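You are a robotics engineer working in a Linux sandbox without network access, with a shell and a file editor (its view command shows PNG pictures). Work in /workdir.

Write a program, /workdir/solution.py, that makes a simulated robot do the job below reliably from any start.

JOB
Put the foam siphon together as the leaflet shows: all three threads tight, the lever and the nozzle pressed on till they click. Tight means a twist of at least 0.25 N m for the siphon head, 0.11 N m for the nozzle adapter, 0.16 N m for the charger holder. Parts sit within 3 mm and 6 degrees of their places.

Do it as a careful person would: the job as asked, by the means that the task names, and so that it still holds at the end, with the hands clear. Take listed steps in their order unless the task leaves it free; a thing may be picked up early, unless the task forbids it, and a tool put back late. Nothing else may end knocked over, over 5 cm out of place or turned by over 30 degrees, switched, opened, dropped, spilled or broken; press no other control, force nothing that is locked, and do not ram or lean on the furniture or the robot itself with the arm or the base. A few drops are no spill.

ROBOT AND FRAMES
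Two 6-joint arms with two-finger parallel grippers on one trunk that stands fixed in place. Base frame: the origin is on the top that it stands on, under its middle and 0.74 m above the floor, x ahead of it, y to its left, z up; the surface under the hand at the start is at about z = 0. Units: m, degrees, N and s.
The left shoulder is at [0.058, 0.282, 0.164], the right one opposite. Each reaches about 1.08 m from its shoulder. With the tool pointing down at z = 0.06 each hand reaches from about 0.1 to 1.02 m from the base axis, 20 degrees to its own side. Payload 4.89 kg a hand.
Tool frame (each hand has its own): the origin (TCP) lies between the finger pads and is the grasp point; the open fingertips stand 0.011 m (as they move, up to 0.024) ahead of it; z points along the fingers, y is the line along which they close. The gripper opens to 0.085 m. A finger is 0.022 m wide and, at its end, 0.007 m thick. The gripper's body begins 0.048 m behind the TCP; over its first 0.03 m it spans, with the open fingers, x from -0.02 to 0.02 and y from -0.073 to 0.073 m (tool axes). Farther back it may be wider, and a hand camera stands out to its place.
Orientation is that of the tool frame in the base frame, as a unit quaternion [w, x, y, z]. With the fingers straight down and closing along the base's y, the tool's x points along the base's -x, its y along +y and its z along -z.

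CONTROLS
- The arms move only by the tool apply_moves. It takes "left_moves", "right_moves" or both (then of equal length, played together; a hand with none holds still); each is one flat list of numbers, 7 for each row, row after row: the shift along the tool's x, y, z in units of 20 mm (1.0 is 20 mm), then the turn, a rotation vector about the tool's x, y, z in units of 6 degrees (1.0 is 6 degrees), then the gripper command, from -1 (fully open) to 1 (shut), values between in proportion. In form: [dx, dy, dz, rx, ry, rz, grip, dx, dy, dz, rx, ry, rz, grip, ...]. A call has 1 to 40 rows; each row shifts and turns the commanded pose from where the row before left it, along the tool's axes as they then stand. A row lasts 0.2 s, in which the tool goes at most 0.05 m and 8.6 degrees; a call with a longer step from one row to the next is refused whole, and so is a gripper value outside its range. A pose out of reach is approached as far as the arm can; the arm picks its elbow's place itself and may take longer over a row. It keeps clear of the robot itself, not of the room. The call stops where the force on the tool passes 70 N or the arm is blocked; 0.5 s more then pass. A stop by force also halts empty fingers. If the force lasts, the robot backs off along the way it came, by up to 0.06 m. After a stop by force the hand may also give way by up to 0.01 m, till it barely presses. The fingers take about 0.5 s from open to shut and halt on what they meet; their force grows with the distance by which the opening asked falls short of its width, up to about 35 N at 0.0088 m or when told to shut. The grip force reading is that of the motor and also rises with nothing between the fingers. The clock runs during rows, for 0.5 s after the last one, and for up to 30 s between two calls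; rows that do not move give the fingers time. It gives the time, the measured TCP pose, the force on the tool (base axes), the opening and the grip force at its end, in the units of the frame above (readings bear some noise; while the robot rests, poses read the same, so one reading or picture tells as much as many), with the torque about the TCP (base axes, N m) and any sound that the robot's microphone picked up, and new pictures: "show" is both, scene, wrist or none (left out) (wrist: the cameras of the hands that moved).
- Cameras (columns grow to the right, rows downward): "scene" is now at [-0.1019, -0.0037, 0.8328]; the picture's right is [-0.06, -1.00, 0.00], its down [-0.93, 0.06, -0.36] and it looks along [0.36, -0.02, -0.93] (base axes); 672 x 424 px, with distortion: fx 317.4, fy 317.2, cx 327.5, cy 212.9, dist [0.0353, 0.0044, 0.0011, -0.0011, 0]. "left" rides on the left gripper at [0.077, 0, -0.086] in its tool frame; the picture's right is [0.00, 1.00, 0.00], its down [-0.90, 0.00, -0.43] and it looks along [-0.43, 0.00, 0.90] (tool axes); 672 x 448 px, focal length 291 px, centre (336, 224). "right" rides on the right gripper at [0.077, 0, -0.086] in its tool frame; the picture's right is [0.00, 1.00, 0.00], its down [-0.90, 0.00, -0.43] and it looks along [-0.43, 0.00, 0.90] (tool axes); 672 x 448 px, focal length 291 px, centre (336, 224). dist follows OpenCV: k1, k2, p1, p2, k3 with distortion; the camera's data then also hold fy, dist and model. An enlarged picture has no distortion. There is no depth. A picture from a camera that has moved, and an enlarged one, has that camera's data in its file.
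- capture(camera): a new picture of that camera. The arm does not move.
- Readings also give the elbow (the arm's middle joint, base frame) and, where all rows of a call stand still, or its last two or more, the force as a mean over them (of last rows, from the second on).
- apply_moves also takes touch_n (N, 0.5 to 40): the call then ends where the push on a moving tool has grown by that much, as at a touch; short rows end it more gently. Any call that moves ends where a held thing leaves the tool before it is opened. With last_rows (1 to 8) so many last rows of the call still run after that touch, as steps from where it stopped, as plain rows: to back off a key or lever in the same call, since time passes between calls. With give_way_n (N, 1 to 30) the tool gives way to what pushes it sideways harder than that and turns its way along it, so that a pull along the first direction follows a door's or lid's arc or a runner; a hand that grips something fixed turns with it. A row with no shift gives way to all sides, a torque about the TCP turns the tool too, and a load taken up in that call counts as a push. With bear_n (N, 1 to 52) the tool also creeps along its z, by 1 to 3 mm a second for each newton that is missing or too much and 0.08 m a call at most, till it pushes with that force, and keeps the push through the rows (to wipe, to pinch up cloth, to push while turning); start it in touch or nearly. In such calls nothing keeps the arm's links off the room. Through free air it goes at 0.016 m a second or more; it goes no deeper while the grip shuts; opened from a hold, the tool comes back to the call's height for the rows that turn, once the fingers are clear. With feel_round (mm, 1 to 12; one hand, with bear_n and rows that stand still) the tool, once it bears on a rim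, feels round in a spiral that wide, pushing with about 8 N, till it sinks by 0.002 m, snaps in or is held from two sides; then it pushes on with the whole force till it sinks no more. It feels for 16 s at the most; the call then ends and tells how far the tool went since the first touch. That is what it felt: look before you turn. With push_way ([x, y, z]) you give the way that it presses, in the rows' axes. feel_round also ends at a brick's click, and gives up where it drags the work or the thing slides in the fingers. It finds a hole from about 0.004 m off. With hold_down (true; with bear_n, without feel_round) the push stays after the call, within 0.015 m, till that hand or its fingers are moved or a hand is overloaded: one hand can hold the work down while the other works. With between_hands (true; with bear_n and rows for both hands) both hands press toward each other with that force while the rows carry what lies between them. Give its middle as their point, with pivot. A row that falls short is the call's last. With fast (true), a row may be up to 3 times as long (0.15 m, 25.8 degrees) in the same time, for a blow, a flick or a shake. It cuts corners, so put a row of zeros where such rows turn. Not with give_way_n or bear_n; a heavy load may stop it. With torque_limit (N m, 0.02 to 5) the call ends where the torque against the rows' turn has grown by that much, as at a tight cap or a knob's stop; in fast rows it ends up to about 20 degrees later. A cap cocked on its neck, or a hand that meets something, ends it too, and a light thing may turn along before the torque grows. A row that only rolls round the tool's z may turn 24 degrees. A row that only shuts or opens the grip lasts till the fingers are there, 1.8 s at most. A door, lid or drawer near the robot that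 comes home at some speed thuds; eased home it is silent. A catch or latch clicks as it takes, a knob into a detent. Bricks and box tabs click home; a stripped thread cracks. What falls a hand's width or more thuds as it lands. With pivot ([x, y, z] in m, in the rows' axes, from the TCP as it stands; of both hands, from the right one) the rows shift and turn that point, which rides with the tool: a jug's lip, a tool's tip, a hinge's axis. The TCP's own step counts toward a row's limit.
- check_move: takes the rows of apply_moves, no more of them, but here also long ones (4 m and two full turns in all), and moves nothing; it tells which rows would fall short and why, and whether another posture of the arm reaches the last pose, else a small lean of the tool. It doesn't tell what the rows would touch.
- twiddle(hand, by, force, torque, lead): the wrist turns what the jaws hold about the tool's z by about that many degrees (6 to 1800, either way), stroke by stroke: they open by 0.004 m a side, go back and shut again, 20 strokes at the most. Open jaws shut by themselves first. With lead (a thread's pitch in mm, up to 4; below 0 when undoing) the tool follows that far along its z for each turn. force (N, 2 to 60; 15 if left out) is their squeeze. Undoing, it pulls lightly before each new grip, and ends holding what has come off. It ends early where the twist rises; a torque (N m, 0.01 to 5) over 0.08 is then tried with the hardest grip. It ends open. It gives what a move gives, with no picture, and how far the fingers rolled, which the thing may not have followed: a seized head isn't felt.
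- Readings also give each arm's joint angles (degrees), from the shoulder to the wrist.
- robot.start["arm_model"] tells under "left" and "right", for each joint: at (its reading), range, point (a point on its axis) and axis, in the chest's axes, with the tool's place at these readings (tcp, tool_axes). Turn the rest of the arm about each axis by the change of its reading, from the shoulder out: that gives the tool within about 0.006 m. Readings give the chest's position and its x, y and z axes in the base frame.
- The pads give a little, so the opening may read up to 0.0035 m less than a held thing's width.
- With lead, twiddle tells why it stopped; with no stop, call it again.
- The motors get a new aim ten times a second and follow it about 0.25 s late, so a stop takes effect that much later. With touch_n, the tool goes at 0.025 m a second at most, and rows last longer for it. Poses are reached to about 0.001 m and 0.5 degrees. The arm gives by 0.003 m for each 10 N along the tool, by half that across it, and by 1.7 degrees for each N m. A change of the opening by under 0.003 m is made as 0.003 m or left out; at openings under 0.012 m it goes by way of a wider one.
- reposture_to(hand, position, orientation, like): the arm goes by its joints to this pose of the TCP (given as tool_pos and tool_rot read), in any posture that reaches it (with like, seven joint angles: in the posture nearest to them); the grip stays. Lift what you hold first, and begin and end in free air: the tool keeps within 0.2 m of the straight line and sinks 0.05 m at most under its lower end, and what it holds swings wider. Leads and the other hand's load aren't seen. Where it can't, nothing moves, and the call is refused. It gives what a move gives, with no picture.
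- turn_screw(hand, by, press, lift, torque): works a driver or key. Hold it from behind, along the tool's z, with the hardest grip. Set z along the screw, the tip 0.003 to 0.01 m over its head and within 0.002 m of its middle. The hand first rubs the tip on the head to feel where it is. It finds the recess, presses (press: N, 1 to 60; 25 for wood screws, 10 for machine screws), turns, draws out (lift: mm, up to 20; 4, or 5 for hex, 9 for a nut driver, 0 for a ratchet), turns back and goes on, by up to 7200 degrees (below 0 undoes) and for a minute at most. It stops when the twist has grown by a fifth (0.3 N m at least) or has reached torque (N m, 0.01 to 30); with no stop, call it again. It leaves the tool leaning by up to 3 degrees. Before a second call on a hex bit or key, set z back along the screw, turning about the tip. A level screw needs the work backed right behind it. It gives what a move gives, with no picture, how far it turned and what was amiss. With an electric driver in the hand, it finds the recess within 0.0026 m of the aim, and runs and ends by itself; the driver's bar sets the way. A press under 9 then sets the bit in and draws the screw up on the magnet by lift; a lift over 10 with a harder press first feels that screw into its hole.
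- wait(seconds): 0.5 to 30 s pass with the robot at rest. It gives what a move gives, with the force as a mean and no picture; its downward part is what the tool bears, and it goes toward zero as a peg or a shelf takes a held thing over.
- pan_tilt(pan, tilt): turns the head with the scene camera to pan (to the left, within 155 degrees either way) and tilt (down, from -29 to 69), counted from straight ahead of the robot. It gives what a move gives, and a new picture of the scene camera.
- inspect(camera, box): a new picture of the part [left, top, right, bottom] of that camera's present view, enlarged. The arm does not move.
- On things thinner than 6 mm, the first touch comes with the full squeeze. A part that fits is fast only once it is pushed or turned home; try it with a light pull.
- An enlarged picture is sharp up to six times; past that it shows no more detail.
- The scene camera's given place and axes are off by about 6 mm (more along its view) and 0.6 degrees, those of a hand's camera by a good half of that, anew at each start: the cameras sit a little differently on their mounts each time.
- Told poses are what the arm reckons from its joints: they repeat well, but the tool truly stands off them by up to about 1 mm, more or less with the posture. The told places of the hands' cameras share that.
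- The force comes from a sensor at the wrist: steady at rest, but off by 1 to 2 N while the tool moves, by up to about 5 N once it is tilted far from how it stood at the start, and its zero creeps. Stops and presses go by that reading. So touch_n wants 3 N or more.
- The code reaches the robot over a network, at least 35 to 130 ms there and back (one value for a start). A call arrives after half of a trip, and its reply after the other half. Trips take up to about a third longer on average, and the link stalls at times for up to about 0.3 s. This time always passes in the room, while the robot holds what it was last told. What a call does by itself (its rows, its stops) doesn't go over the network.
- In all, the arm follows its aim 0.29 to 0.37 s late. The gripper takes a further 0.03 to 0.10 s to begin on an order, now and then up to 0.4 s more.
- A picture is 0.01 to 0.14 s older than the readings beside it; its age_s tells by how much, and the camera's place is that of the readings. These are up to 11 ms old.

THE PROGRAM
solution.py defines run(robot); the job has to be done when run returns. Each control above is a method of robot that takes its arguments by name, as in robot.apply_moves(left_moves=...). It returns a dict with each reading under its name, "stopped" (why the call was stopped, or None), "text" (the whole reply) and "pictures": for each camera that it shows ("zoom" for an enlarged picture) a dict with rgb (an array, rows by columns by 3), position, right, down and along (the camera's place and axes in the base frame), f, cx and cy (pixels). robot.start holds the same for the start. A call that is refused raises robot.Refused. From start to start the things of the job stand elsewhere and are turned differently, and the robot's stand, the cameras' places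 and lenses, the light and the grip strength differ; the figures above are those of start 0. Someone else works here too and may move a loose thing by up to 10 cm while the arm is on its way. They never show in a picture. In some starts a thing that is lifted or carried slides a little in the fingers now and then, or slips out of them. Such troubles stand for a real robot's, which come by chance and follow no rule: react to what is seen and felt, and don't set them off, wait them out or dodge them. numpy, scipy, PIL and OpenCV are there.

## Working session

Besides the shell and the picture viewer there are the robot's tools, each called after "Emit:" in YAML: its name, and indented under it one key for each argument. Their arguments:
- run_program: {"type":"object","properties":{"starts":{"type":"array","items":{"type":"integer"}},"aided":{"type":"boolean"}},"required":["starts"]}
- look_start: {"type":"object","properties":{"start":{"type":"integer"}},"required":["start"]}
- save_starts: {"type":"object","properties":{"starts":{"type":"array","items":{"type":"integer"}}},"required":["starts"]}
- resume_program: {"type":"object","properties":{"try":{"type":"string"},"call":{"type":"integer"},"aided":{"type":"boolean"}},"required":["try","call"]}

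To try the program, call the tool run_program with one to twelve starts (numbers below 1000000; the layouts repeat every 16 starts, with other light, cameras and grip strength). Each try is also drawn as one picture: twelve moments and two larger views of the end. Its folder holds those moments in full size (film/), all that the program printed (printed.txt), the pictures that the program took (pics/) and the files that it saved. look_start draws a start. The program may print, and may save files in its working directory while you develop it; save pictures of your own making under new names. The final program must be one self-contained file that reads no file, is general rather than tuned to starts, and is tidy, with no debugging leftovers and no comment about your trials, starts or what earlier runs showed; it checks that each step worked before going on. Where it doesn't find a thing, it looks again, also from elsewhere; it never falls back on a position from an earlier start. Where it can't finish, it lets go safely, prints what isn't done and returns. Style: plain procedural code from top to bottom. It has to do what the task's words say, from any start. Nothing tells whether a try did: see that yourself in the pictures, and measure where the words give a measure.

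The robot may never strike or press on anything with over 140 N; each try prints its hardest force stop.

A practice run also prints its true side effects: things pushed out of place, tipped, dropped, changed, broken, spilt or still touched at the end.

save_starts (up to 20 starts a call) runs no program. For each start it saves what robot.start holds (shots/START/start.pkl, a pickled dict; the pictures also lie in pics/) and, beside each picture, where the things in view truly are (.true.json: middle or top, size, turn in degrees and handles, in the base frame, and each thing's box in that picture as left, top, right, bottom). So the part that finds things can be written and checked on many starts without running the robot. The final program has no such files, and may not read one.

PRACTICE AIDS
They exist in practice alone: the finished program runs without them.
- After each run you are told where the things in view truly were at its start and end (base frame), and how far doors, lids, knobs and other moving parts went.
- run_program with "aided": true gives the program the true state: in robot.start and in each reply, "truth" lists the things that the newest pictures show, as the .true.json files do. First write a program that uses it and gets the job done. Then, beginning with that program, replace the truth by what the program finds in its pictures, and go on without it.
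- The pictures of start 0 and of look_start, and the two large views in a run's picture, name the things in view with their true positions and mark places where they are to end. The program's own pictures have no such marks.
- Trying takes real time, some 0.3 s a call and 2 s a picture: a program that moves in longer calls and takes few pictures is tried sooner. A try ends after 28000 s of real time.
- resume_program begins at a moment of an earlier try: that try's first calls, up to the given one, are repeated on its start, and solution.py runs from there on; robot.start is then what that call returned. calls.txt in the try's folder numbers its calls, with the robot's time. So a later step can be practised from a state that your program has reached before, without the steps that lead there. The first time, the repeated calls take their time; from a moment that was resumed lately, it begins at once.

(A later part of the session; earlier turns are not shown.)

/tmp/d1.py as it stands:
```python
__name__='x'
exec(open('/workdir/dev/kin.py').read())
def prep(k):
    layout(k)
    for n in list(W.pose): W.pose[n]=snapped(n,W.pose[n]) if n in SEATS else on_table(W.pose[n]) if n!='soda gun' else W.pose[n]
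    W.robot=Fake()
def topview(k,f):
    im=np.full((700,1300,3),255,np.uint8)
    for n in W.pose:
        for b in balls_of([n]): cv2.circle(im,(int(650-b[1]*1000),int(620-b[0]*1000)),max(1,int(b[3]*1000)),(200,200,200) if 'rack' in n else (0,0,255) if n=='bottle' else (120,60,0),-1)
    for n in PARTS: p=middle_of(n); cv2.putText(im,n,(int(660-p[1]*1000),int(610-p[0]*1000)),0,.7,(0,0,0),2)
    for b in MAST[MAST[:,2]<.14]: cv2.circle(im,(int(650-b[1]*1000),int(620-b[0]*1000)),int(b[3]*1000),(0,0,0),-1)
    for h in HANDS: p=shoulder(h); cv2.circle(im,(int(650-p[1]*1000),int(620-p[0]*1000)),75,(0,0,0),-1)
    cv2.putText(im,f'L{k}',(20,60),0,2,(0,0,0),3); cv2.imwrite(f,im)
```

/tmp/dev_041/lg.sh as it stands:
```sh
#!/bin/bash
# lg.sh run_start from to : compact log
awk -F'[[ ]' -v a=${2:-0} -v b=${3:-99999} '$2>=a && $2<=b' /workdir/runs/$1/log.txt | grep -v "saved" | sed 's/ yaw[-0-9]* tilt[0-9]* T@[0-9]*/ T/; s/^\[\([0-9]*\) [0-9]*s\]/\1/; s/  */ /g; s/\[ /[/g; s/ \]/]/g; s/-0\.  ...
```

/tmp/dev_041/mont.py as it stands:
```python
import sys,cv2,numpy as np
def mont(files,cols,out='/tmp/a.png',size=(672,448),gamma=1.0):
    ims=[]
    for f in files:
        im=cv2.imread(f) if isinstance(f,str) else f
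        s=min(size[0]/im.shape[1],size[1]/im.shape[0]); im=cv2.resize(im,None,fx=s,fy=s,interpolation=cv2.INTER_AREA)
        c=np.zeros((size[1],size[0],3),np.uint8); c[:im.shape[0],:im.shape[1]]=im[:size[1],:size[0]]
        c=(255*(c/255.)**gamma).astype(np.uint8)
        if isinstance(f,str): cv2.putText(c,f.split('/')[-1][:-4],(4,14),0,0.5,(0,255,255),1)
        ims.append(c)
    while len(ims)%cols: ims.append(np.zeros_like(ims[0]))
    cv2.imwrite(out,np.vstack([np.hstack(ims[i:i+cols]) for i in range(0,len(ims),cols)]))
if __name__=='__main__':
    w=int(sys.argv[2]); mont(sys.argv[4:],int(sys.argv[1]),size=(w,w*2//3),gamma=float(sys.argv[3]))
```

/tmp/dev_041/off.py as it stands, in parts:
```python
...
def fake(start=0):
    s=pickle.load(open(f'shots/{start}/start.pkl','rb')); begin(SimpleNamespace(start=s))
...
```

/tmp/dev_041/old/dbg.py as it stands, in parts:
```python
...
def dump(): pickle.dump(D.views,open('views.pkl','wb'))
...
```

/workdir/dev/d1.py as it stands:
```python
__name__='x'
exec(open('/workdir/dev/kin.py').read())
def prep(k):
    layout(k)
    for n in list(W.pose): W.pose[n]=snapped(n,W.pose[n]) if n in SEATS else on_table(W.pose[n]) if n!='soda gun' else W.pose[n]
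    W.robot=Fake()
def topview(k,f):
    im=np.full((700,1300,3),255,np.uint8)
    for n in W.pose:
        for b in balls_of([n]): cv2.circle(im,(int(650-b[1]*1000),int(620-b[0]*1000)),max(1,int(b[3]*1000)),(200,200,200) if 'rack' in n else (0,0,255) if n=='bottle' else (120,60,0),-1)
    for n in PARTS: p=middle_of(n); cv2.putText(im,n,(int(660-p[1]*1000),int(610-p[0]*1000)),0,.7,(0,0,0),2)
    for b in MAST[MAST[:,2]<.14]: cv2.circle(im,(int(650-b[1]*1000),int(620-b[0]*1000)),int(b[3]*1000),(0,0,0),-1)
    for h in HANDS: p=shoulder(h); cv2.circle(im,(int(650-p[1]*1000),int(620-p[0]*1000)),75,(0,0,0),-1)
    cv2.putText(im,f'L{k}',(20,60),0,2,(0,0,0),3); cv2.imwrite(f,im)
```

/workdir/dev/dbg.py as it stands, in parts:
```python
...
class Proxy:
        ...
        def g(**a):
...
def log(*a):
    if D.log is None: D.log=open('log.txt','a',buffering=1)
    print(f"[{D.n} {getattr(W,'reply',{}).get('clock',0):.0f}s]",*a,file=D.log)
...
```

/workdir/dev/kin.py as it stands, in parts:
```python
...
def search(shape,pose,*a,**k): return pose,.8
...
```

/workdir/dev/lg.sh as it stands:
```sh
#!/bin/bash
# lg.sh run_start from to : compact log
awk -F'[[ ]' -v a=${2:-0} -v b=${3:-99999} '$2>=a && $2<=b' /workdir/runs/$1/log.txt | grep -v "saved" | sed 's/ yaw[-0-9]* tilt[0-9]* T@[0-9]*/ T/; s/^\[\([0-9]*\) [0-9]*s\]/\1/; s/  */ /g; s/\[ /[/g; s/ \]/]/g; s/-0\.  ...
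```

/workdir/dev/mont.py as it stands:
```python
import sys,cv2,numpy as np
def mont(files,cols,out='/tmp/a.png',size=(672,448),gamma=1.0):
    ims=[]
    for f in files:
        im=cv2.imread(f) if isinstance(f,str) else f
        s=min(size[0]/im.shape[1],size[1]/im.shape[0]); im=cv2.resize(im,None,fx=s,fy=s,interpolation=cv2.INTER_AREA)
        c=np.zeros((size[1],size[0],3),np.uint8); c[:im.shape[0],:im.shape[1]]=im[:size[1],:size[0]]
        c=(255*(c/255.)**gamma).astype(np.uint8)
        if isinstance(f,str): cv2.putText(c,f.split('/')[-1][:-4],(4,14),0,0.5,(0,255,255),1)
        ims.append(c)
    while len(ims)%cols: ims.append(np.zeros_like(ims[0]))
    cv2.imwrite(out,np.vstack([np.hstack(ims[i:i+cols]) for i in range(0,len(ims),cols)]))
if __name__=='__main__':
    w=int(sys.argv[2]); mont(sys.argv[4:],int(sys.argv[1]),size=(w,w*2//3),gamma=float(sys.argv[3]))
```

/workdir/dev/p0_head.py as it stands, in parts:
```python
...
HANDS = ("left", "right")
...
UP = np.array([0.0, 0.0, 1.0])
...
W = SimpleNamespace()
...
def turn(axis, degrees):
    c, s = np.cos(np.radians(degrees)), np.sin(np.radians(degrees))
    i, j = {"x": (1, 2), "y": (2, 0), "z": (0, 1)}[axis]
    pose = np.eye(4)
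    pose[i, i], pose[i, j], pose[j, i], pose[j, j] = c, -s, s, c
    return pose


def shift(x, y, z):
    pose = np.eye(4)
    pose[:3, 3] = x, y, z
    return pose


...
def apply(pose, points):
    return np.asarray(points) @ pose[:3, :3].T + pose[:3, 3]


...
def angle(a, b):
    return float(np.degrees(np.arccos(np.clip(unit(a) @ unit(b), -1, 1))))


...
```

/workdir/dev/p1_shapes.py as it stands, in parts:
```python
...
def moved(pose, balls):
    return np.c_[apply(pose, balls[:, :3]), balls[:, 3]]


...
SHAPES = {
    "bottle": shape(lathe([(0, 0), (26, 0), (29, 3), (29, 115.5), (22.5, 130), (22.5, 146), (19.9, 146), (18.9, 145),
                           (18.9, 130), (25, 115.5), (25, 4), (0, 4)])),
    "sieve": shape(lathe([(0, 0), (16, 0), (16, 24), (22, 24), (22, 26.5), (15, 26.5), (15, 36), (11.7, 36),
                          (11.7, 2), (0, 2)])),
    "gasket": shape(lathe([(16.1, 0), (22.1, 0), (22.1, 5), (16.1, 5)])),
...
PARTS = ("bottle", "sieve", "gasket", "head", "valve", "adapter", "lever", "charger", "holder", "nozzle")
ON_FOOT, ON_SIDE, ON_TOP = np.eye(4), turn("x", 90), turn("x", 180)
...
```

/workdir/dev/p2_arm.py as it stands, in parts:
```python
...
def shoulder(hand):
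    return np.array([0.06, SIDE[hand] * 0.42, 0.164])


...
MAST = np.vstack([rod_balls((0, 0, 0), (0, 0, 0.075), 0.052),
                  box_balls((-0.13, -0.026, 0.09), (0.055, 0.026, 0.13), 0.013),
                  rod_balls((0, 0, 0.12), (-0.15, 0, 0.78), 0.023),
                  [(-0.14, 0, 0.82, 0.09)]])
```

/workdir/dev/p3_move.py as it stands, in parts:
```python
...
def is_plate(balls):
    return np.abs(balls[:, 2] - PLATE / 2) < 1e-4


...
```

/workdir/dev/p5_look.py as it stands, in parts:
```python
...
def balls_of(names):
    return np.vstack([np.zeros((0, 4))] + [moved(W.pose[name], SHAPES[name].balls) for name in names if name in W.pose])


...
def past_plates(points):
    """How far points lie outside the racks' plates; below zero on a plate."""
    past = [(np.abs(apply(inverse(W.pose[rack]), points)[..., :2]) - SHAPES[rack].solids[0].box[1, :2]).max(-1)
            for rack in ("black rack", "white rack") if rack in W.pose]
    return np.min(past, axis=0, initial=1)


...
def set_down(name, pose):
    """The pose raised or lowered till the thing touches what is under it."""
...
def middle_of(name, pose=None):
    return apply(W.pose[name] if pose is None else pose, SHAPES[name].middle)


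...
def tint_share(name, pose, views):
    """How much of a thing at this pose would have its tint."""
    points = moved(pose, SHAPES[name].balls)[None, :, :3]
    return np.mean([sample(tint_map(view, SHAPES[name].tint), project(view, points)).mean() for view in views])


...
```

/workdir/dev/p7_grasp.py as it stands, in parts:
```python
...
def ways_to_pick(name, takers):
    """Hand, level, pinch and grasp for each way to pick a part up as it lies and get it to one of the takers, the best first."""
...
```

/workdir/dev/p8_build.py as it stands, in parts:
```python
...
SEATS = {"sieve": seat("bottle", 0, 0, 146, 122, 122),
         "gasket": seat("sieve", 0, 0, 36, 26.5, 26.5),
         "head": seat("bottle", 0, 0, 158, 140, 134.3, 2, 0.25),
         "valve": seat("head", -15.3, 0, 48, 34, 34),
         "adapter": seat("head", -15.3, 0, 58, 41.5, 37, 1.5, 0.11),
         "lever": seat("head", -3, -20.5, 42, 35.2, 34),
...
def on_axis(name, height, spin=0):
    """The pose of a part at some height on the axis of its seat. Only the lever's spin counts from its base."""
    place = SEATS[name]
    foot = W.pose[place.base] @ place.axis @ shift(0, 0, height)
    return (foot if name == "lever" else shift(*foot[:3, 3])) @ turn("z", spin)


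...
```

View /tmp/a.png

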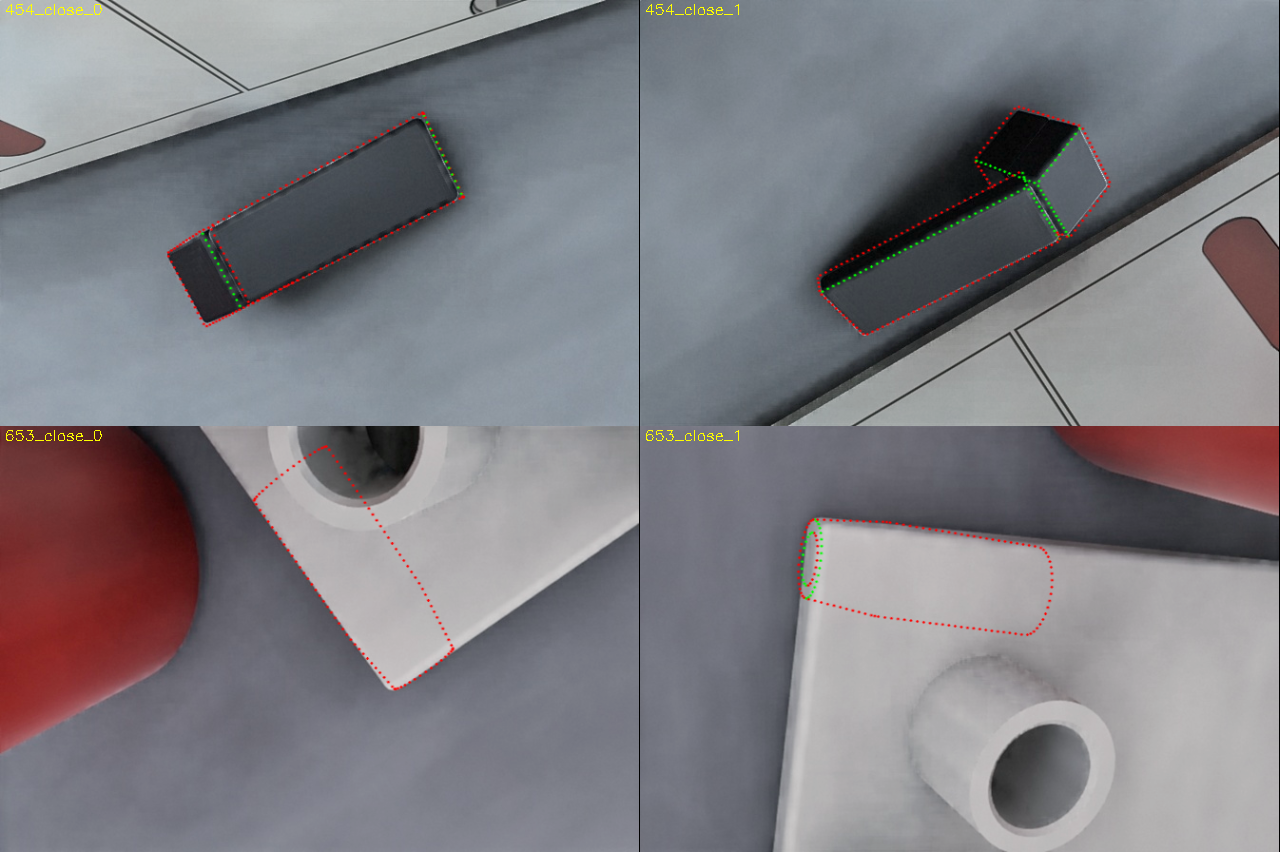

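```bash
cd /workdir; export OMP_NUM_THREADS=1; W=150 dev/lg.sh 046_start8 148 225 | grep -v siphon; W=150 dev/lg.sh 046_start8 480 590 | grep -v siphon; W=150 dev/lg.sh 046_start11 630 690| grep -v siphon; W=200 dev/lg.sh 046_start12 630 660
```

```text
148 seat gasket [0.61 0.62] [0.8 -0.5 0.4 -1.3 -0.1 0] [307.5 -49.5 151] T[307 -50 151] yaw79 tilt0
148 start head 0
154 close head [0.75 0.75 0.75 0.7 0.52 0.45 0.39] [135.7 105.9 28] T[135 105 28] yaw146 tilt0
154 way right 0 0 58
157 hover head 0.53 [-0.3 0.4 0.1 0 -0.1 -0.3] [135.7 105.9 28] T[135 105 28] yaw146 tilt0
161 STOP stopped in row 4 (right hand): the held thing left the tool
162 load head 0.05 0.09 [9.7 0 5.3 0 -33.6 0.1] [135.2 106.2 87.2] T[144 60 29] yaw158 tilt1
162 TROUBLE add_part the head has left the fingers
164 start head 1
170 close head [0.19 0.19 0.18 0.16 0.15 0.15 0.12] [135.2 106.2 28] T[144 60 28] yaw159 tilt0
178 close head [0.19 0.19 0.18 0.18 0.17 0.15 0.06] [135.2 106.2 28] T[144 60 28] yaw159 tilt0
196 close head [0.71 0.71 0.71 0.44 0.43 0.33 0.31] [144 60.8 28] T[144 60 28] yaw159 tilt0
196 way right 0 0 58
199 hover head 0.5 [0.1 0.6 0.1 0 0 -0.4] [144 60.8 28] T[144 60 28] yaw159 tilt0
203 STOP stopped in row 4 (right hand): the held thing left the tool
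204 load head 0.08 0.15 [10.6 -0.2 -2.6 -0.1 -32.2 -0.4] [144.3 61.5 88.1] T[153 52 28] yaw158 tilt0
204 TROUBLE add_part the head has left the fingers
206 start head 2
212 close head [0.77 0.77 0.76 0.47 0.45 0.41 0.4] [153.4 52.5 28] T[153 52 28] yaw158 tilt0
212 way right 0 0 58
215 hover head 0.55 [0 0.2 0.1 0 -0.1 0] [153.4 52.5 28] T[153 52 28] yaw158 tilt0
220 load head 0.41 0.49 [-0.2 0 -0.3 -0.2 -1.3 1.7] [152.9 52.5 87.5] T[153 52 87] yaw155 tilt0
220 plan head right 40 True
480 seat adapter [0.55 0.55] [-0.4 0.1 0.9 -0.2 -0.8 0] [294.5 -56.2 189.3] T[295 -57 189] yaw36 tilt0
482 start lever 0
490 close lever [0.7 0.7 0.7 0.32 0.3 0.25 0.25] [101.7 -253.5 8] T[102 -255 8] yaw150 tilt90
490 way left 1 0 4
493 hover lever 0.62 [0 0 0 0 0 0.8] [101.7 -253.5 8] T[102 -255 8] yaw150 tilt90
498 load lever 0.56 0.57 [0 -0.4 -0.2 -0.6 -0.8 0.8] [101.5 -253.5 67.8] T[101 -254 68] yaw-77 tilt90
500 HEARD thud
500 STOP stopped in row 29 (left hand): the held thing left the tool
501 load lever 0.02 0.13 [-12.7 0.9 3.6 0.3 22.9 1] [234.6 144 173.4] T[163 274 6] yaw-166 tilt144
501 TROUBLE add_part the lever has left the fingers
502 start lever 1
507 close lever [0.26 0.25 0.24 0.23 0.22 0.12 0.07] [234.6 144 22.8] T[163 274 6] yaw-166 tilt144
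515 close lever [0.26 0.26 0.23 0.22 0.2 0.18 0.08] [234.6 144 22.8] T[163 274 6] yaw-166 tilt144
532 close lever [0.73 0.73 0.73 0.51 0.51 0.49 0.49] [163 275.4 5.4] T[163 274 6] yaw-166 tilt144
532 way right 2 6 16
535 hover lever 0.61 [-0.2 0.7 0.1 0.1 0.1 -0.7] [163 275.4 5.4] T[163 274 6] yaw-166 tilt144
540 load lever 0.55 0.73 [2.1 0.2 -1 0.4 -5.3 0.4] [164.9 269.9 64.3] T[165 268 65] yaw-167 tilt144
542 STOP stopped in row 4 (right hand): the held thing left the tool
543 load lever 0.04 0.11 [-9.2 -0.2 -1 0 22.1 0] [164.6 270.1 217.4] T[169 258 6] yaw-167 tilt144
543 TROUBLE add_part the lever has left the fingers
545 start lever 2
551 close lever [0.72 0.71 0.51 0.5 0.49 0.45 0.28] [168.6 258.5 5.4] T[169 258 6] yaw-167 tilt144
551 way right 2 6 16
554 hover lever 0.65 [-0.4 -0.6 -0.1 0 0 -1.5] [168.6 258.5 5.4] T[169 258 6] yaw-167 tilt144
559 load lever 0.73 0.74 [-0.8 0.4 -0.2 0.3 0.5 0.2] [169.9 251.6 64.6] T[170 251 65] yaw-167 tilt144
563 load lever 0.41 0.77 [-2.5 0.1 1.7 0.3 8.6 0.4] [249.1 31.3 116.6] T[251 33 112] yaw-104 tilt145
565 meet lever 0.85 [0.7 -2.4 2.5 -8 -0.1 -0.1] [250.5 33.3 112.9] T[251 33 112] yaw-104 tilt145
569 load lever 0.36 0.65 [-1.8 -0.2 0.8 -0.5 7.5 -0.6] [436.3 19.9 122.4] T[438 23 119] yaw113 tilt99
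571 meet lever 0.85 [0.1 -3.9 2.1 -6.4 -0.1 -0.5] [439 21.9 121.2] T[438 23 119] yaw113 tilt99
574 load lever 0.43 0.74 [-0.8 0 0.3 -0.5 3.1 -0.2] [236.6 21.5 110] T[236 23 109] yaw-120 tilt127
576 meet lever 0.87 [-0.6 -0.3 1 -2.9 -0.6 0.2] [236.2 22.8 109] T[236 23 109] yaw-120 tilt127
582 load lever 0.5 0.53 [0.5 -0.2 0.5 -0.5 0.4 0.1] [236.5 23.3 109] T[236 22 109] yaw-120 tilt126
586 load lever 0.54 0.56 [0 -0.4 0.1 -0.5 0.3 0.2] [269.2 76.5 102.9] T[270 76 102] yaw-133 tilt45
588 meet lever 0.89 [-0.1 0.4 -0.5 0.1 0.9 0.3] [269.3 76.5 102.9] T[270 76 102] yaw-133 tilt45
631 seat holder [0.57 0.57] [-0.2 -0.2 -0.4 0.1 0 0] [256.1 -13.8 210.3] T[256 -14 210] yaw36 tilt0
633 start nozzle 0
640 close nozzle [0.93 0.93 0.93 0.93 0.68 0.68 0.67] [407.8 136.4 8] T[409 137 8] yaw-103 tilt90
640 way right 1 0 16
643 hover nozzle 0.83 [0.3 0.4 0.1 0 0 -0.2] [407.8 136.4 8] T[409 137 8] yaw-103 tilt90
648 load nozzle 0.81 0.82 [0.1 0.1 0.2 0 -0.5 0.7] [408.9 137.1 68.3] T[409 137 69] yaw-14 tilt90
650 HEARD thud
650 STOP stopped in row 19 (right hand): the held thing left the tool
651 load nozzle 0.05 0.15 [-12.7 -0.3 0.8 -0.1 38.4 -0.1] [417.2 183.4 283.9] T[457 257 8] yaw6 tilt89
651 TROUBLE add_part the nozzle has left the fingers
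654 start nozzle 1
660 close nozzle [0.04 0.03 0.02 0.02 0.02 0.02 0.02] [417.2 183.4 10] T[371 250 8] yaw-1 tilt90
667 close nozzle [0.03 0.03 0.03 0.03 0.03 0.03 0.03] [417.2 183.4 10] T[371 250 8] yaw-1 tilt90
686 close nozzle [0.95 0.95 0.95 0.95 0.72 0.72 0.72] [369.8 249.6 8] T[371 250 8] yaw-1 tilt90
686 way right 1 10 16
689 hover nozzle 0.87 [0.4 0.5 0.1 0 0 0] [369.8 249.6 8] T[371 250 8] yaw-1 tilt90
635 siphon 2 0.56 [-0.3 -0.3 -1 0.1 -0.1 -0.1] [299.6 -160.9 162.3] T[300 -161 162] yaw-143 tilt0
636 load nozzle 0.72 0.72 [-0.5 0 0.6 0.1 0.1 0] [346.2 -132.7 285.4] T[347 -132 285] yaw-59 tilt1
640 in nozzle [0.5 0.2 31.5 -0.1 -0.5 0.2]
646 siphon 2 0.53 [0.1 -0.1 0 -0.1 -0.1 0] [299.7 -161.1 162.3] T[300 -161 162] yaw-143 tilt0
646 seat nozzle [0.78 0.78] [0.1 -0.1 0.7 -0.2 1.1 0] [311.9 -151.8 223.3] T[312 -152 224] yaw-59 tilt1
647 TROUBLE add_part no free way for the right arm
653 start nozzle 1
653 plan nozzle right 230 True
655 siphon 1 0.56 [-0.7 0.5 0 0.1 0.2 0] [299 -160.6 162.3] T[300 -161 162] yaw-143 tilt0
```

```bash
cd /workdir; export OMP_NUM_THREADS=1; cat dev/show.py; cat > /tmp/d8.py <<'E'
exec(open('/workdir/dev/off.py').read())
import re
rows=[]
for d in sorted(glob.glob('runs/04[46]_start*')):
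    fake(0); n,t,w=pickle.load(open(d+'/state_bottle.pkl','rb')); vars(W).update(w)
    L=open(d+'/log.txt').read().split('\n')
    for n,a,pose,built,mount,views in pickle.load(open(d+'/views.pkl','rb')):
        if a[0]!='close': continue
        name=a[1]; W.pose=pose; W.mount=mount
        for v in views: v.rgb=cv2.imdecode(v.rgb,1)
        l=[x for x in L if x.startswith(f'[{n} ') and 'close' in x][0]
        ag=float(re.search(r'close \w+ \[ *([\d.]+)',l).group(1))
        m=re.search(r'T@\d+\[([^\]]*)\]',l); T=np.array(m.group(1).split(),float)/1000 if m else np.zeros(3)
        if ag>.45: rows.append((name,round(np.linalg.norm(T-middle_of(name))*1e3),ag,round(float(tint_share(name,pose[name],views)),2),d[5:],n))
for name in PARTS:
    r=[x for x in rows if x[0]==name]
    print(name,'good ag',sorted(x[2] for x in r if x[1]<4)[:5],'tint',sorted(x[3] for x in r if x[1]<4)[:8],'BAD',[x[1:] for x in r if x[1]>=4][:4])
E
python3 /tmp/d8.py
```

```text
# show.py run call... : draws the noted views with the believed pose
exec(open('/workdir/dev/off.py').read())
def load_views(run):
    V=pickle.load(open(glob.glob(f'runs/{run}*')[0]+'/views.pkl','rb'))
    for *_,vs in V:
        for v in vs: v.rgb=cv2.imdecode(v.rgb,1)
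    return V
if __name__=='__main__':
    fake(0); files=[]
    for n,tag,pose,built,mount,vs in load_views(sys.argv[1]):
        if str(n) in sys.argv[2:] or str(tag[0]) in sys.argv[2:]:
            W.pose,W.mount=pose,mount
            for v in vs:
                im=None
                for name in ([tag[1]] if tag[1] in SHAPES else built): im=draw(v,SHAPES[name],pose[name],0.0012,NOTHING,im=im)
                f=f'/tmp/s/{n}_{tag[0]}_{len(files)}.png'; os.makedirs('/tmp/s',exist_ok=True); cv2.imwrite(f,im); files.append(f)
    os.system(f'python3 dev/mont.py {min(len(files),2 if len(files)<5 else 3)} {640 if len(files)<5 else 440} 1 '+' '.join(files))
bottle good ag [0.73, 0.77, 0.8, 0.8, 0.81] tint [0.58, 0.62, 0.62, 0.64, 0.69, 0.72, 0.75, 0.76] BAD []
sieve good ag [0.62, 0.69, 0.7, 0.7, 0.71] tint [0.48, 0.79, 0.84, 0.87, 0.87, 0.89, 0.92, 0.92] BAD []
gasket good ag [0.62, 0.68, 0.7, 0.73, 0.73] tint [0.59, 0.76, 0.76, 0.77, 0.8, 0.84, 0.85, 0.87] BAD [(138, 0.77, 0.15, '044_start1', 180), (225, 0.54, 0.0, '044_start1', 224)]
head good ag [0.62, 0.65, 0.66, 0.66, 0.66] tint [0.78, 0.84, 0.87, 0.88, 0.88, 0.89, 0.9, 0.91] BAD []
valve good ag [0.66, 0.68, 0.7, 0.75, 0.8] tint [0.41, 0.52, 0.59, 0.68, 0.69, 0.72, 0.72, 0.74] BAD []
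adapter good ag [0.53, 0.66, 0.68, 0.68, 0.69] tint [0.87, 0.92, 0.93, 0.94, 0.95, 0.96, 0.96, 0.96] BAD []
lever good ag [0.59, 0.63, 0.64, 0.65, 0.66] tint [0.6, 0.7, 0.73, 0.82, 0.87, 0.89, 0.91, 0.93] BAD []
charger good ag [0.69, 0.73, 0.74, 0.75, 0.76] tint [0.91, 0.92, 0.92, 0.93, 0.93, 0.94, 0.95, 0.97] BAD []
holder good ag [0.65, 0.66, 0.69, 0.69, 0.71] tint [0.67, 0.75, 0.78, 0.78, 0.81, 0.82, 0.83, 0.84] BAD []
nozzle good ag [0.63, 0.75, 0.77, 0.81, 0.84] tint [0.62, 0.84, 0.9, 0.92, 0.94, 0.95, 0.98, 0.98] BAD [(68, 0.48, 0.0, '046_start10', 653), (68, 0.48, 0.0, '046_start10', 661), (68, 0.48, 0.0, '046_start10', 668), (68, 0.47, 0.0, '046_start10', 675)]
```

```bash
cd /workdir; export OMP_NUM_THREADS=1; ls runs/046_start6 shots/6 shots/6/pics; cat > /tmp/d9.py <<'E'
import pickle,glob,json,numpy as np,re
for d in sorted(glob.glob('runs/04[46]_start*')):
    k=int(d.split('start')[1]); T0={}
    for f in glob.glob(f'shots/{k}/pics/*.true.json'):
        j=json.load(open(f)); j=j if isinstance(j,list) else j.get('things',j)
        for t in j: T0[t['name']]=t
    n,T,w=pickle.load(open(d+'/state_bottle.pkl','rb'))
    out=[]
    for nm in T0:
        if nm in T and 'gun' not in nm:
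            a=T0[nm].get('centre',T0[nm].get('middle')); e=np.linalg.norm(np.subtract(a,T[nm]['centre']))
            if e>.004: out.append((nm,a,T[nm]['centre'],T[nm]['call']))
    print(d,len(T0),out)
E
python3 /tmp/d9.py
```

```text
runs/046_start6:
calls.txt
film
film.png
log.txt
pics
printed.txt
solution.py
state_adapter.pkl
state_bottle.pkl
state_charger.pkl
state_gasket.pkl
state_head.pkl
state_holder.pkl
state_lever.pkl
state_nozzle.pkl
state_sieve.pkl
state_valve.pkl
views.pkl

shots/6:
pics
start.pkl

shots/6/pics:
000_left.json
000_left.png
000_left.true.json
000_right.json
000_right.png
000_right.true.json
000_scene.json
000_scene.png
000_scene.true.json
runs/044_start0 12 []
runs/044_start1 13 []
runs/044_start2 12 []
runs/044_start3 12 []
runs/044_start4 13 []
runs/044_start5 13 []
runs/046_start10 12 []
runs/046_start11 13 []
runs/046_start12 10 []
runs/046_start13 12 []
runs/046_start6 11 []
runs/046_start7 12 []
runs/046_start8 11 []
runs/046_start9 14 []
```

```bash
cd /workdir; export OMP_NUM_THREADS=1; cat > dev/mc.py <<'E'
# how often a dropped part can't be picked
exec(open('/workdir/dev/d1.py').read())
rng=np.random.default_rng(int(sys.argv[1])); out=[]
STAND={3:(.18,-.04),9:(.4,.16),10:(.3,-.16),11:(.26,0),12:(.3,-.16),13:(.3,-.16)}
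def scene(k,name):
    prep(k); W.pose['bottle']=shift(*STAND.get(k,W.pose['bottle'][:2,3]),0); W.built=['bottle']; spin=rng.uniform(0,360)
    for n in PARTS[1:PARTS.index(name)]: W.pose[n]=on_axis(n,SEATS[n].home,0 if n=='lever' else spin); W.built.append(n)
def hits(name,p,onplate):
    b=moved(p,SHAPES[name].balls); o=np.vstack([balls_of(set(W.pose)-{name}),MAST]+[(*shoulder(h)[:2],.02,.08) for h in HANDS]); o=o[~is_plate(o)]
    c=past_plates(apply(p,SHAPES[name].corners))
    return (cdist(b[:,:3],o[:,:3])-b[:,3:]-o[:,3]).min()<-.0005 or (c.min()<0 and not onplate) or (onplate and past_plates(middle_of(name,p))>-.006)
t0=time.time()
while time.time()-t0<float(sys.argv[2]):
    k=int(rng.integers(16)); name=str(rng.choice(sys.argv[3:] or ['sieve','gasket','head','valve','adapter','adapter','lever','lever','lever','charger','holder','nozzle','nozzle'])); scene(k,name)
    start=np.r_[rng.uniform(.18,.45),rng.uniform(-.25,.25),0]; R=SHAPES[name].rests
    rest=R[rng.integers(4)] if name=='lever' else R[0] if name=='gasket' or rng.random()<.15 else R[int(rng.random()<.5)] if name in('head','sieve') else ON_SIDE
    o=turn('z',rng.uniform(0,360))@rest@shift(*-SHAPES[name].middle); d=turn('z',rng.uniform(0,360))[:3,0]; on=past_plates(start)<0
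    P=lambda s:set_down(name,shift(*(start+s*d))@o)
    if hits(name,P(0),on): continue
    s=0; S=rng.uniform(0,.2)
    while s<S and not hits(name,P(s+.002),on): s+=.002
    W.pose[name]=P(s); w=next(ways_to_pick(name,HANDS),None)
    out.append((k,name,dict(W.pose),list(W.built),None if w is None else w[1],s<S))
pickle.dump(out,open(f'/tmp/mc{sys.argv[1]}.pkl','wb'))
E
cat > dev/mcsum.py <<'E'
exec(open('/workdir/dev/off.py').read())
O=sum((pickle.load(open(f'/tmp/mc{i}.pkl','rb')) for i in sys.argv[1:]),[]); fake(0)
for name in PARTS[1:]:
    r=[o for o in O if o[1]==name]; print(name,len(r),'none',sum(o[4] is None for o in r),'move',sum(o[4]==-1 for o in r))
for i,(k,name,W.pose,built,w,hit) in enumerate(O):
    if w is None:
        b=balls_of([name]); g={n:(cdist(b[:,:3],c[:,:3])-b[:,3:]-c[:,3]).min() for n,c in [(n,balls_of([n])) for n in W.pose if n!=name]+[('mast',MAST)] for c in [c[~is_plate(c)]] if len(c)}
        print(i,k,name,(middle_of(name)*1e3).round(),'tilt',round(angle(W.pose[name][:3,2],UP)),'plate',round(1e3*past_plates(middle_of(name))),{n:round(v*1e3) for n,v in sorted(g.items(),key=lambda x:x[1])[:2] if v<.05})
E
python3 dev/mc.py 1 200 & python3 dev/mc.py 2 200; wait; python3 dev/mcsum.py 1 2
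```

```text
sieve 54 none 4 move 15
gasket 48 none 9 move 0
head 46 none 3 move 2
valve 79 none 34 move 7
adapter 136 none 19 move 26
lever 176 none 29 move 31
charger 59 none 2 move 12
holder 54 none 0 move 8
nozzle 151 none 13 move 43
0 6 gasket [213. -13.   2.] tilt 0 plate 72 {'bottle': 0}
15 12 adapter [ 246. -257.   10.] tilt 90 plate 137 {'blue rack': 2, 'soda gun': 12}
16 5 valve [ 348. -103.    6.] tilt 90 plate 31 {'bottle': 1, 'white rack': 49}
18 2 valve [414. 221.   6.] tilt 90 plate 78 {'leaflet': 0}
29 11 valve [346. -54.  14.] tilt 90 plate -8 {'lever': 4}
30 9 sieve [301. 251.  20.] tilt 76 plate 70 {'valve': 1}
36 10 lever [ 367. -149.    9.] tilt 19 plate 29 {'bottle': 22, 'white rack': 34}
46 15 head [424. 126.  28.] tilt 0 plate 64 {'bottle': 1, 'leaflet': 2}
53 1 valve [345. -91.  20.] tilt 0 plate -44 {'white rack': 0}
75 10 adapter [446.  25.  10.] tilt 90 plate 86 {'leaflet': 0, 'charger': 37}
81 1 valve [340.  70.   6.] tilt 90 plate 40 {'bottle': 0}
85 6 valve [ 308. -190.   14.] tilt 90 plate -44 {'white rack': 0}
94 14 lever [443. 177.   5.] tilt 144 plate 82 {'leaflet': 0}
97 7 charger [445.   2.   9.] tilt 90 plate 109 {'leaflet': 0}
101 13 gasket [ 291. -236.    2.] tilt 0 plate 116 {'blue rack': 19, 'bottle': 25}
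105 14 valve [443.  33.   6.] tilt 90 plate 82 {'bottle': 15, 'leaflet': 25}
119 13 adapter [ 395. -153.   10.] tilt 90 plate 35 {'charger': 0}
123 0 valve [ 317. -245.    6.] tilt 90 plate 6 {'white rack': 21}
131 4 lever [284. 129.  17.] tilt 19 plate -27 {'black rack': 0, 'bottle': 23}
137 6 valve [462.  53.   6.] tilt 90 plate 101 {'leaflet': 0}
141 6 adapter [449.   8.  10.] tilt 90 plate 104 {'leaflet': 1}
158 2 adapter [424. 118.  10.] tilt 90 plate 80 {'leaflet': 0}
163 9 valve [426. -44.   6.] tilt 90 plate 66 {'lever': 1, 'leaflet': 36}
179 14 nozzle [462.  97.   8.] tilt 90 plate 101 {'leaflet': 0, 'bottle': 50}
187 2 lever [337.  59.   5.] tilt 144 plate 71 {'bottle': 0}
195 10 lever [ 300. -214.    9.] tilt 19 plate 94 {'bottle': 1, 'blue rack': 37}
214 2 lever [317.  50.   5.] tilt 144 plate 79 {'bottle': 0}
216 12 lever [460. -59.   8.] tilt 90 plate 100 {'leaflet': 0}
221 1 valve [270. 101.   6.] tilt 90 plate 74 {'bottle': 13}
229 13 valve [ 419. -303.    6.] tilt 90 plate 183 {'soda gun': 11, 'blue rack': 37}
230 10 adapter [ 297. -262.   10.] tilt 90 plate 142 {'blue rack': 1, 'soda gun': 12}
238 10 nozzle [442.  -2.   8.] tilt 90 plate 81 {'leaflet': 0}
246 1 valve [299.  82.   6.] tilt 90 plate 59 {'bottle': 1}
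251 2 valve [ 346. -131.    6.] tilt 90 plate 36 {'nozzle': 1}
257 9 adapter [453. 126.  10.] tilt 90 plate 94 {'bottle': 15, 'leaflet': 21}
262 3 lever [395. -75.   8.] tilt 90 plate 12 {'white rack': 30, 'leaflet': 46}
266 9 nozzle [ 463. -173.    8.] tilt 90 plate 104 {'leaflet': 1}
267 15 adapter [ 454. -161.   10.] tilt 90 plate 99 {'leaflet': 0}
279 13 valve [ 301. -112.   14.] tilt 90 plate -8 {'white rack': 10, 'bottle': 11}
287 15 valve [66. 66.  6.] tilt 90 plate 118 {'mast': 36}
290 7 lever [335.  -1.   9.] tilt 19 plate 51 {'nozzle': 1, 'bottle': 28}
292 14 sieve [ 400. -185.   20.] tilt 76 plate 39 {'holder': 1, 'white rack': 39}
294 14 adapter [420.  17.  10.] tilt 90 plate 66 {'bottle': 0, 'leaflet': 44}
302 7 nozzle [438.  82.   8.] tilt 90 plate 78 {'leaflet': 1}
314 15 lever [ 292. -132.   17.] tilt 19 plate -59 {'holder': 1, 'white rack': 1}
316 10 nozzle [ 351. -168.    8.] tilt 90 plate 48 {'bottle': 0}
317 7 valve [446.  10.   6.] tilt 90 plate 101 {'leaflet': 0, 'charger': 18}
337 14 valve [340.  49.   6.] tilt 90 plate 62 {'bottle': 12}
359 7 adapter [447. -32.  10.] tilt 90 plate 143 {'leaflet': 0, 'charger': 40}
367 10 lever [ 330. -259.    8.] tilt 90 plate 139 {'blue rack': 0, 'soda gun': 10}
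370 3 valve [268.  93.   6.] tilt 90 plate 45 {'holder': 0, 'nozzle': 17}
382 14 valve [ 481. -149.    6.] tilt 90 plate 121 {'leaflet': 0}
390 7 valve [368. 138.   6.] tilt 90 plate 8 {'black rack': 18}
394 1 gasket [282. 154.   2.] tilt 0 plate 23 {'bottle': 11, 'black rack': 30}
400 3 valve [231. -59.  14.] tilt 90 plate -8 {'bottle': 13}
404 14 nozzle [ 301. -169.   16.] tilt 90 plate -50 {'white rack': 0}
409 1 adapter [465. 177.  10.] tilt 90 plate 89 {'leaflet': 0, 'charger': 42}
417 2 valve [435.  58.   6.] tilt 90 plate 86 {'leaflet': 0}
426 13 lever [ 347. -127.    5.] tilt 144 plate 7 {'bottle': 0, 'white rack': 21}
428 9 gasket [391. 110.   2.] tilt 0 plate 31 {'bottle': 1, 'black rack': 48}
429 14 lever [ 387. -187.    8.] tilt 90 plate 27 {'holder': 1, 'white rack': 23}
453 12 valve [460. -45.   6.] tilt 90 plate 100 {'leaflet': 0}
456 3 lever [ 398. -299.    8.] tilt 90 plate 180 {'blue rack': 0, 'soda gun': 6}
458 14 gasket [346.  23.   2.] tilt 0 plate 73 {'bottle': 1}
461 2 lever [334.  48.   9.] tilt 19 plate 82 {'bottle': 0}
463 3 lever [449.  37.   8.] tilt 90 plate 68 {'leaflet': 1}
467 13 nozzle [ 328. -246.    8.] tilt 90 plate 126 {'blue rack': 15, 'soda gun': 27}
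476 3 valve [ 391. -110.    6.] tilt 90 plate 7 {'lever': 11, 'white rack': 27}
482 2 valve [428.  57.   6.] tilt 90 plate 80 {'leaflet': 1}
485 2 lever [255.   1.   9.] tilt 19 plate 51 {'bottle': 0}
490 15 lever [267. -23.   8.] tilt 90 plate 8 {'white rack': 42}
492 2 head [425. -23.  29.] tilt 90 plate 115 {'leaflet': 0}
495 4 nozzle [396.  26.   8.] tilt 90 plate 66 {'leaflet': 28, 'bottle': 50}
503 10 valve [449. 247.   6.] tilt 90 plate 88 {'leaflet': 1}
511 7 lever [ 446. -216.    5.] tilt 144 plate 186 {'leaflet': 1}
539 8 adapter [ 366. -105.   10.] tilt 90 plate 109 {'nozzle': 0, 'bottle': 33}
540 14 nozzle [339.  92.   8.] tilt 90 plate 19 {'bottle': 18, 'black rack': 20}
546 14 nozzle [456.  65.   8.] tilt 90 plate 95 {'leaflet': 1, 'bottle': 21}
552 10 valve [366. 242.   6.] tilt 90 plate 6 {'black rack': 18}
563 15 lever [289. 193.  16.] tilt 90 plate -32 {'black rack': 0}
567 15 valve [378. 153.   6.] tilt 90 plate 12 {'black rack': 23, 'bottle': 40}
573 0 lever [342. -16.   8.] tilt 90 plate 29 {'white rack': 29, 'bottle': 36}
578 1 valve [56. 31.  6.] tilt 90 plate 143 {'mast': 0, 'adapter': 19}
579 12 gasket [303. 123.   2.] tilt 0 plate 73 {'charger': 0, 'holder': 23}
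580 13 nozzle [ 294. -212.    8.] tilt 90 plate 92 {'bottle': 1, 'blue rack': 43}
592 15 lever [444.  92.   8.] tilt 90 plate 95 {'leaflet': 1, 'bottle': 6}
597 3 gasket [240. 170.   2.] tilt 0 plate 66 {'charger': 1, 'holder': 32}
598 10 adapter [115. 337.  10.] tilt 90 plate 85 {}
607 13 adapter [ 353. -194.   10.] tilt 90 plate 74 {'bottle': 22, 'charger': 46}
616 2 lever [ 275. -151.   17.] tilt 19 plate -35 {'white rack': 0}
620 2 lever [ 399. -119.    5.] tilt 144 plate 89 {'nozzle': 1, 'leaflet': 46}
625 11 charger [ 478. -393.    9.] tilt 90 plate 184 {'soda gun': 0}
653 5 nozzle [ 394. -121.    8.] tilt 90 plate 63 {'bottle': 1, 'leaflet': 33}
654 1 sieve [442.  67.  18.] tilt 0 plate 83 {'leaflet': 0}
655 10 lever [ 372. -133.    5.] tilt 144 plate 13 {'white rack': 29, 'bottle': 35}
658 10 sieve [424. 101.  20.] tilt 76 plate 63 {'lever': 10, 'leaflet': 15}
664 10 adapter [ 528. -205.   10.] tilt 90 plate 167 {}
676 15 gasket [422. -26.   2.] tilt 0 plate 81 {'leaflet': 0, 'nozzle': 12}
684 8 adapter [461.  68.  10.] tilt 90 plate 61 {'leaflet': 0}
690 4 head [454. 203.  29.] tilt 90 plate 101 {'leaflet': 0}
694 5 adapter [442. -35.  10.] tilt 90 plate 92 {'leaflet': 5, 'bottle': 24}
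704 9 lever [429.  98.   5.] tilt 144 plate 70 {'bottle': 11, 'leaflet': 33}
706 2 adapter [349.  20.  10.] tilt 90 plate 70 {'bottle': 0}
715 7 valve [191. 121.   6.] tilt 90 plate 9 {'black rack': 34, 'adapter': 46}
737 15 nozzle [291. 189.  16.] tilt 90 plate -29 {'black rack': 0}
746 5 lever [461. 105.   5.] tilt 144 plate 72 {'leaflet': 0}
767 12 gasket [ 250. -164.    2.] tilt 0 plate 44 {'bottle': 0}
768 5 adapter [ 405. -119.   10.] tilt 90 plate 73 {'bottle': 0, 'leaflet': 24}
776 13 lever [461. 204.   5.] tilt 144 plate 120 {'leaflet': 0}
781 12 valve [296. -90.  14.] tilt 90 plate -30 {'white rack': 1, 'bottle': 31}
791 14 lever [368.   4.   9.] tilt 19 plate 54 {'bottle': 1}
796 3 valve [341.  58.   6.] tilt 90 plate 9 {'nozzle': 7}
799 12 valve [396. 103.   6.] tilt 90 plate 53 {'lever': 0}
```

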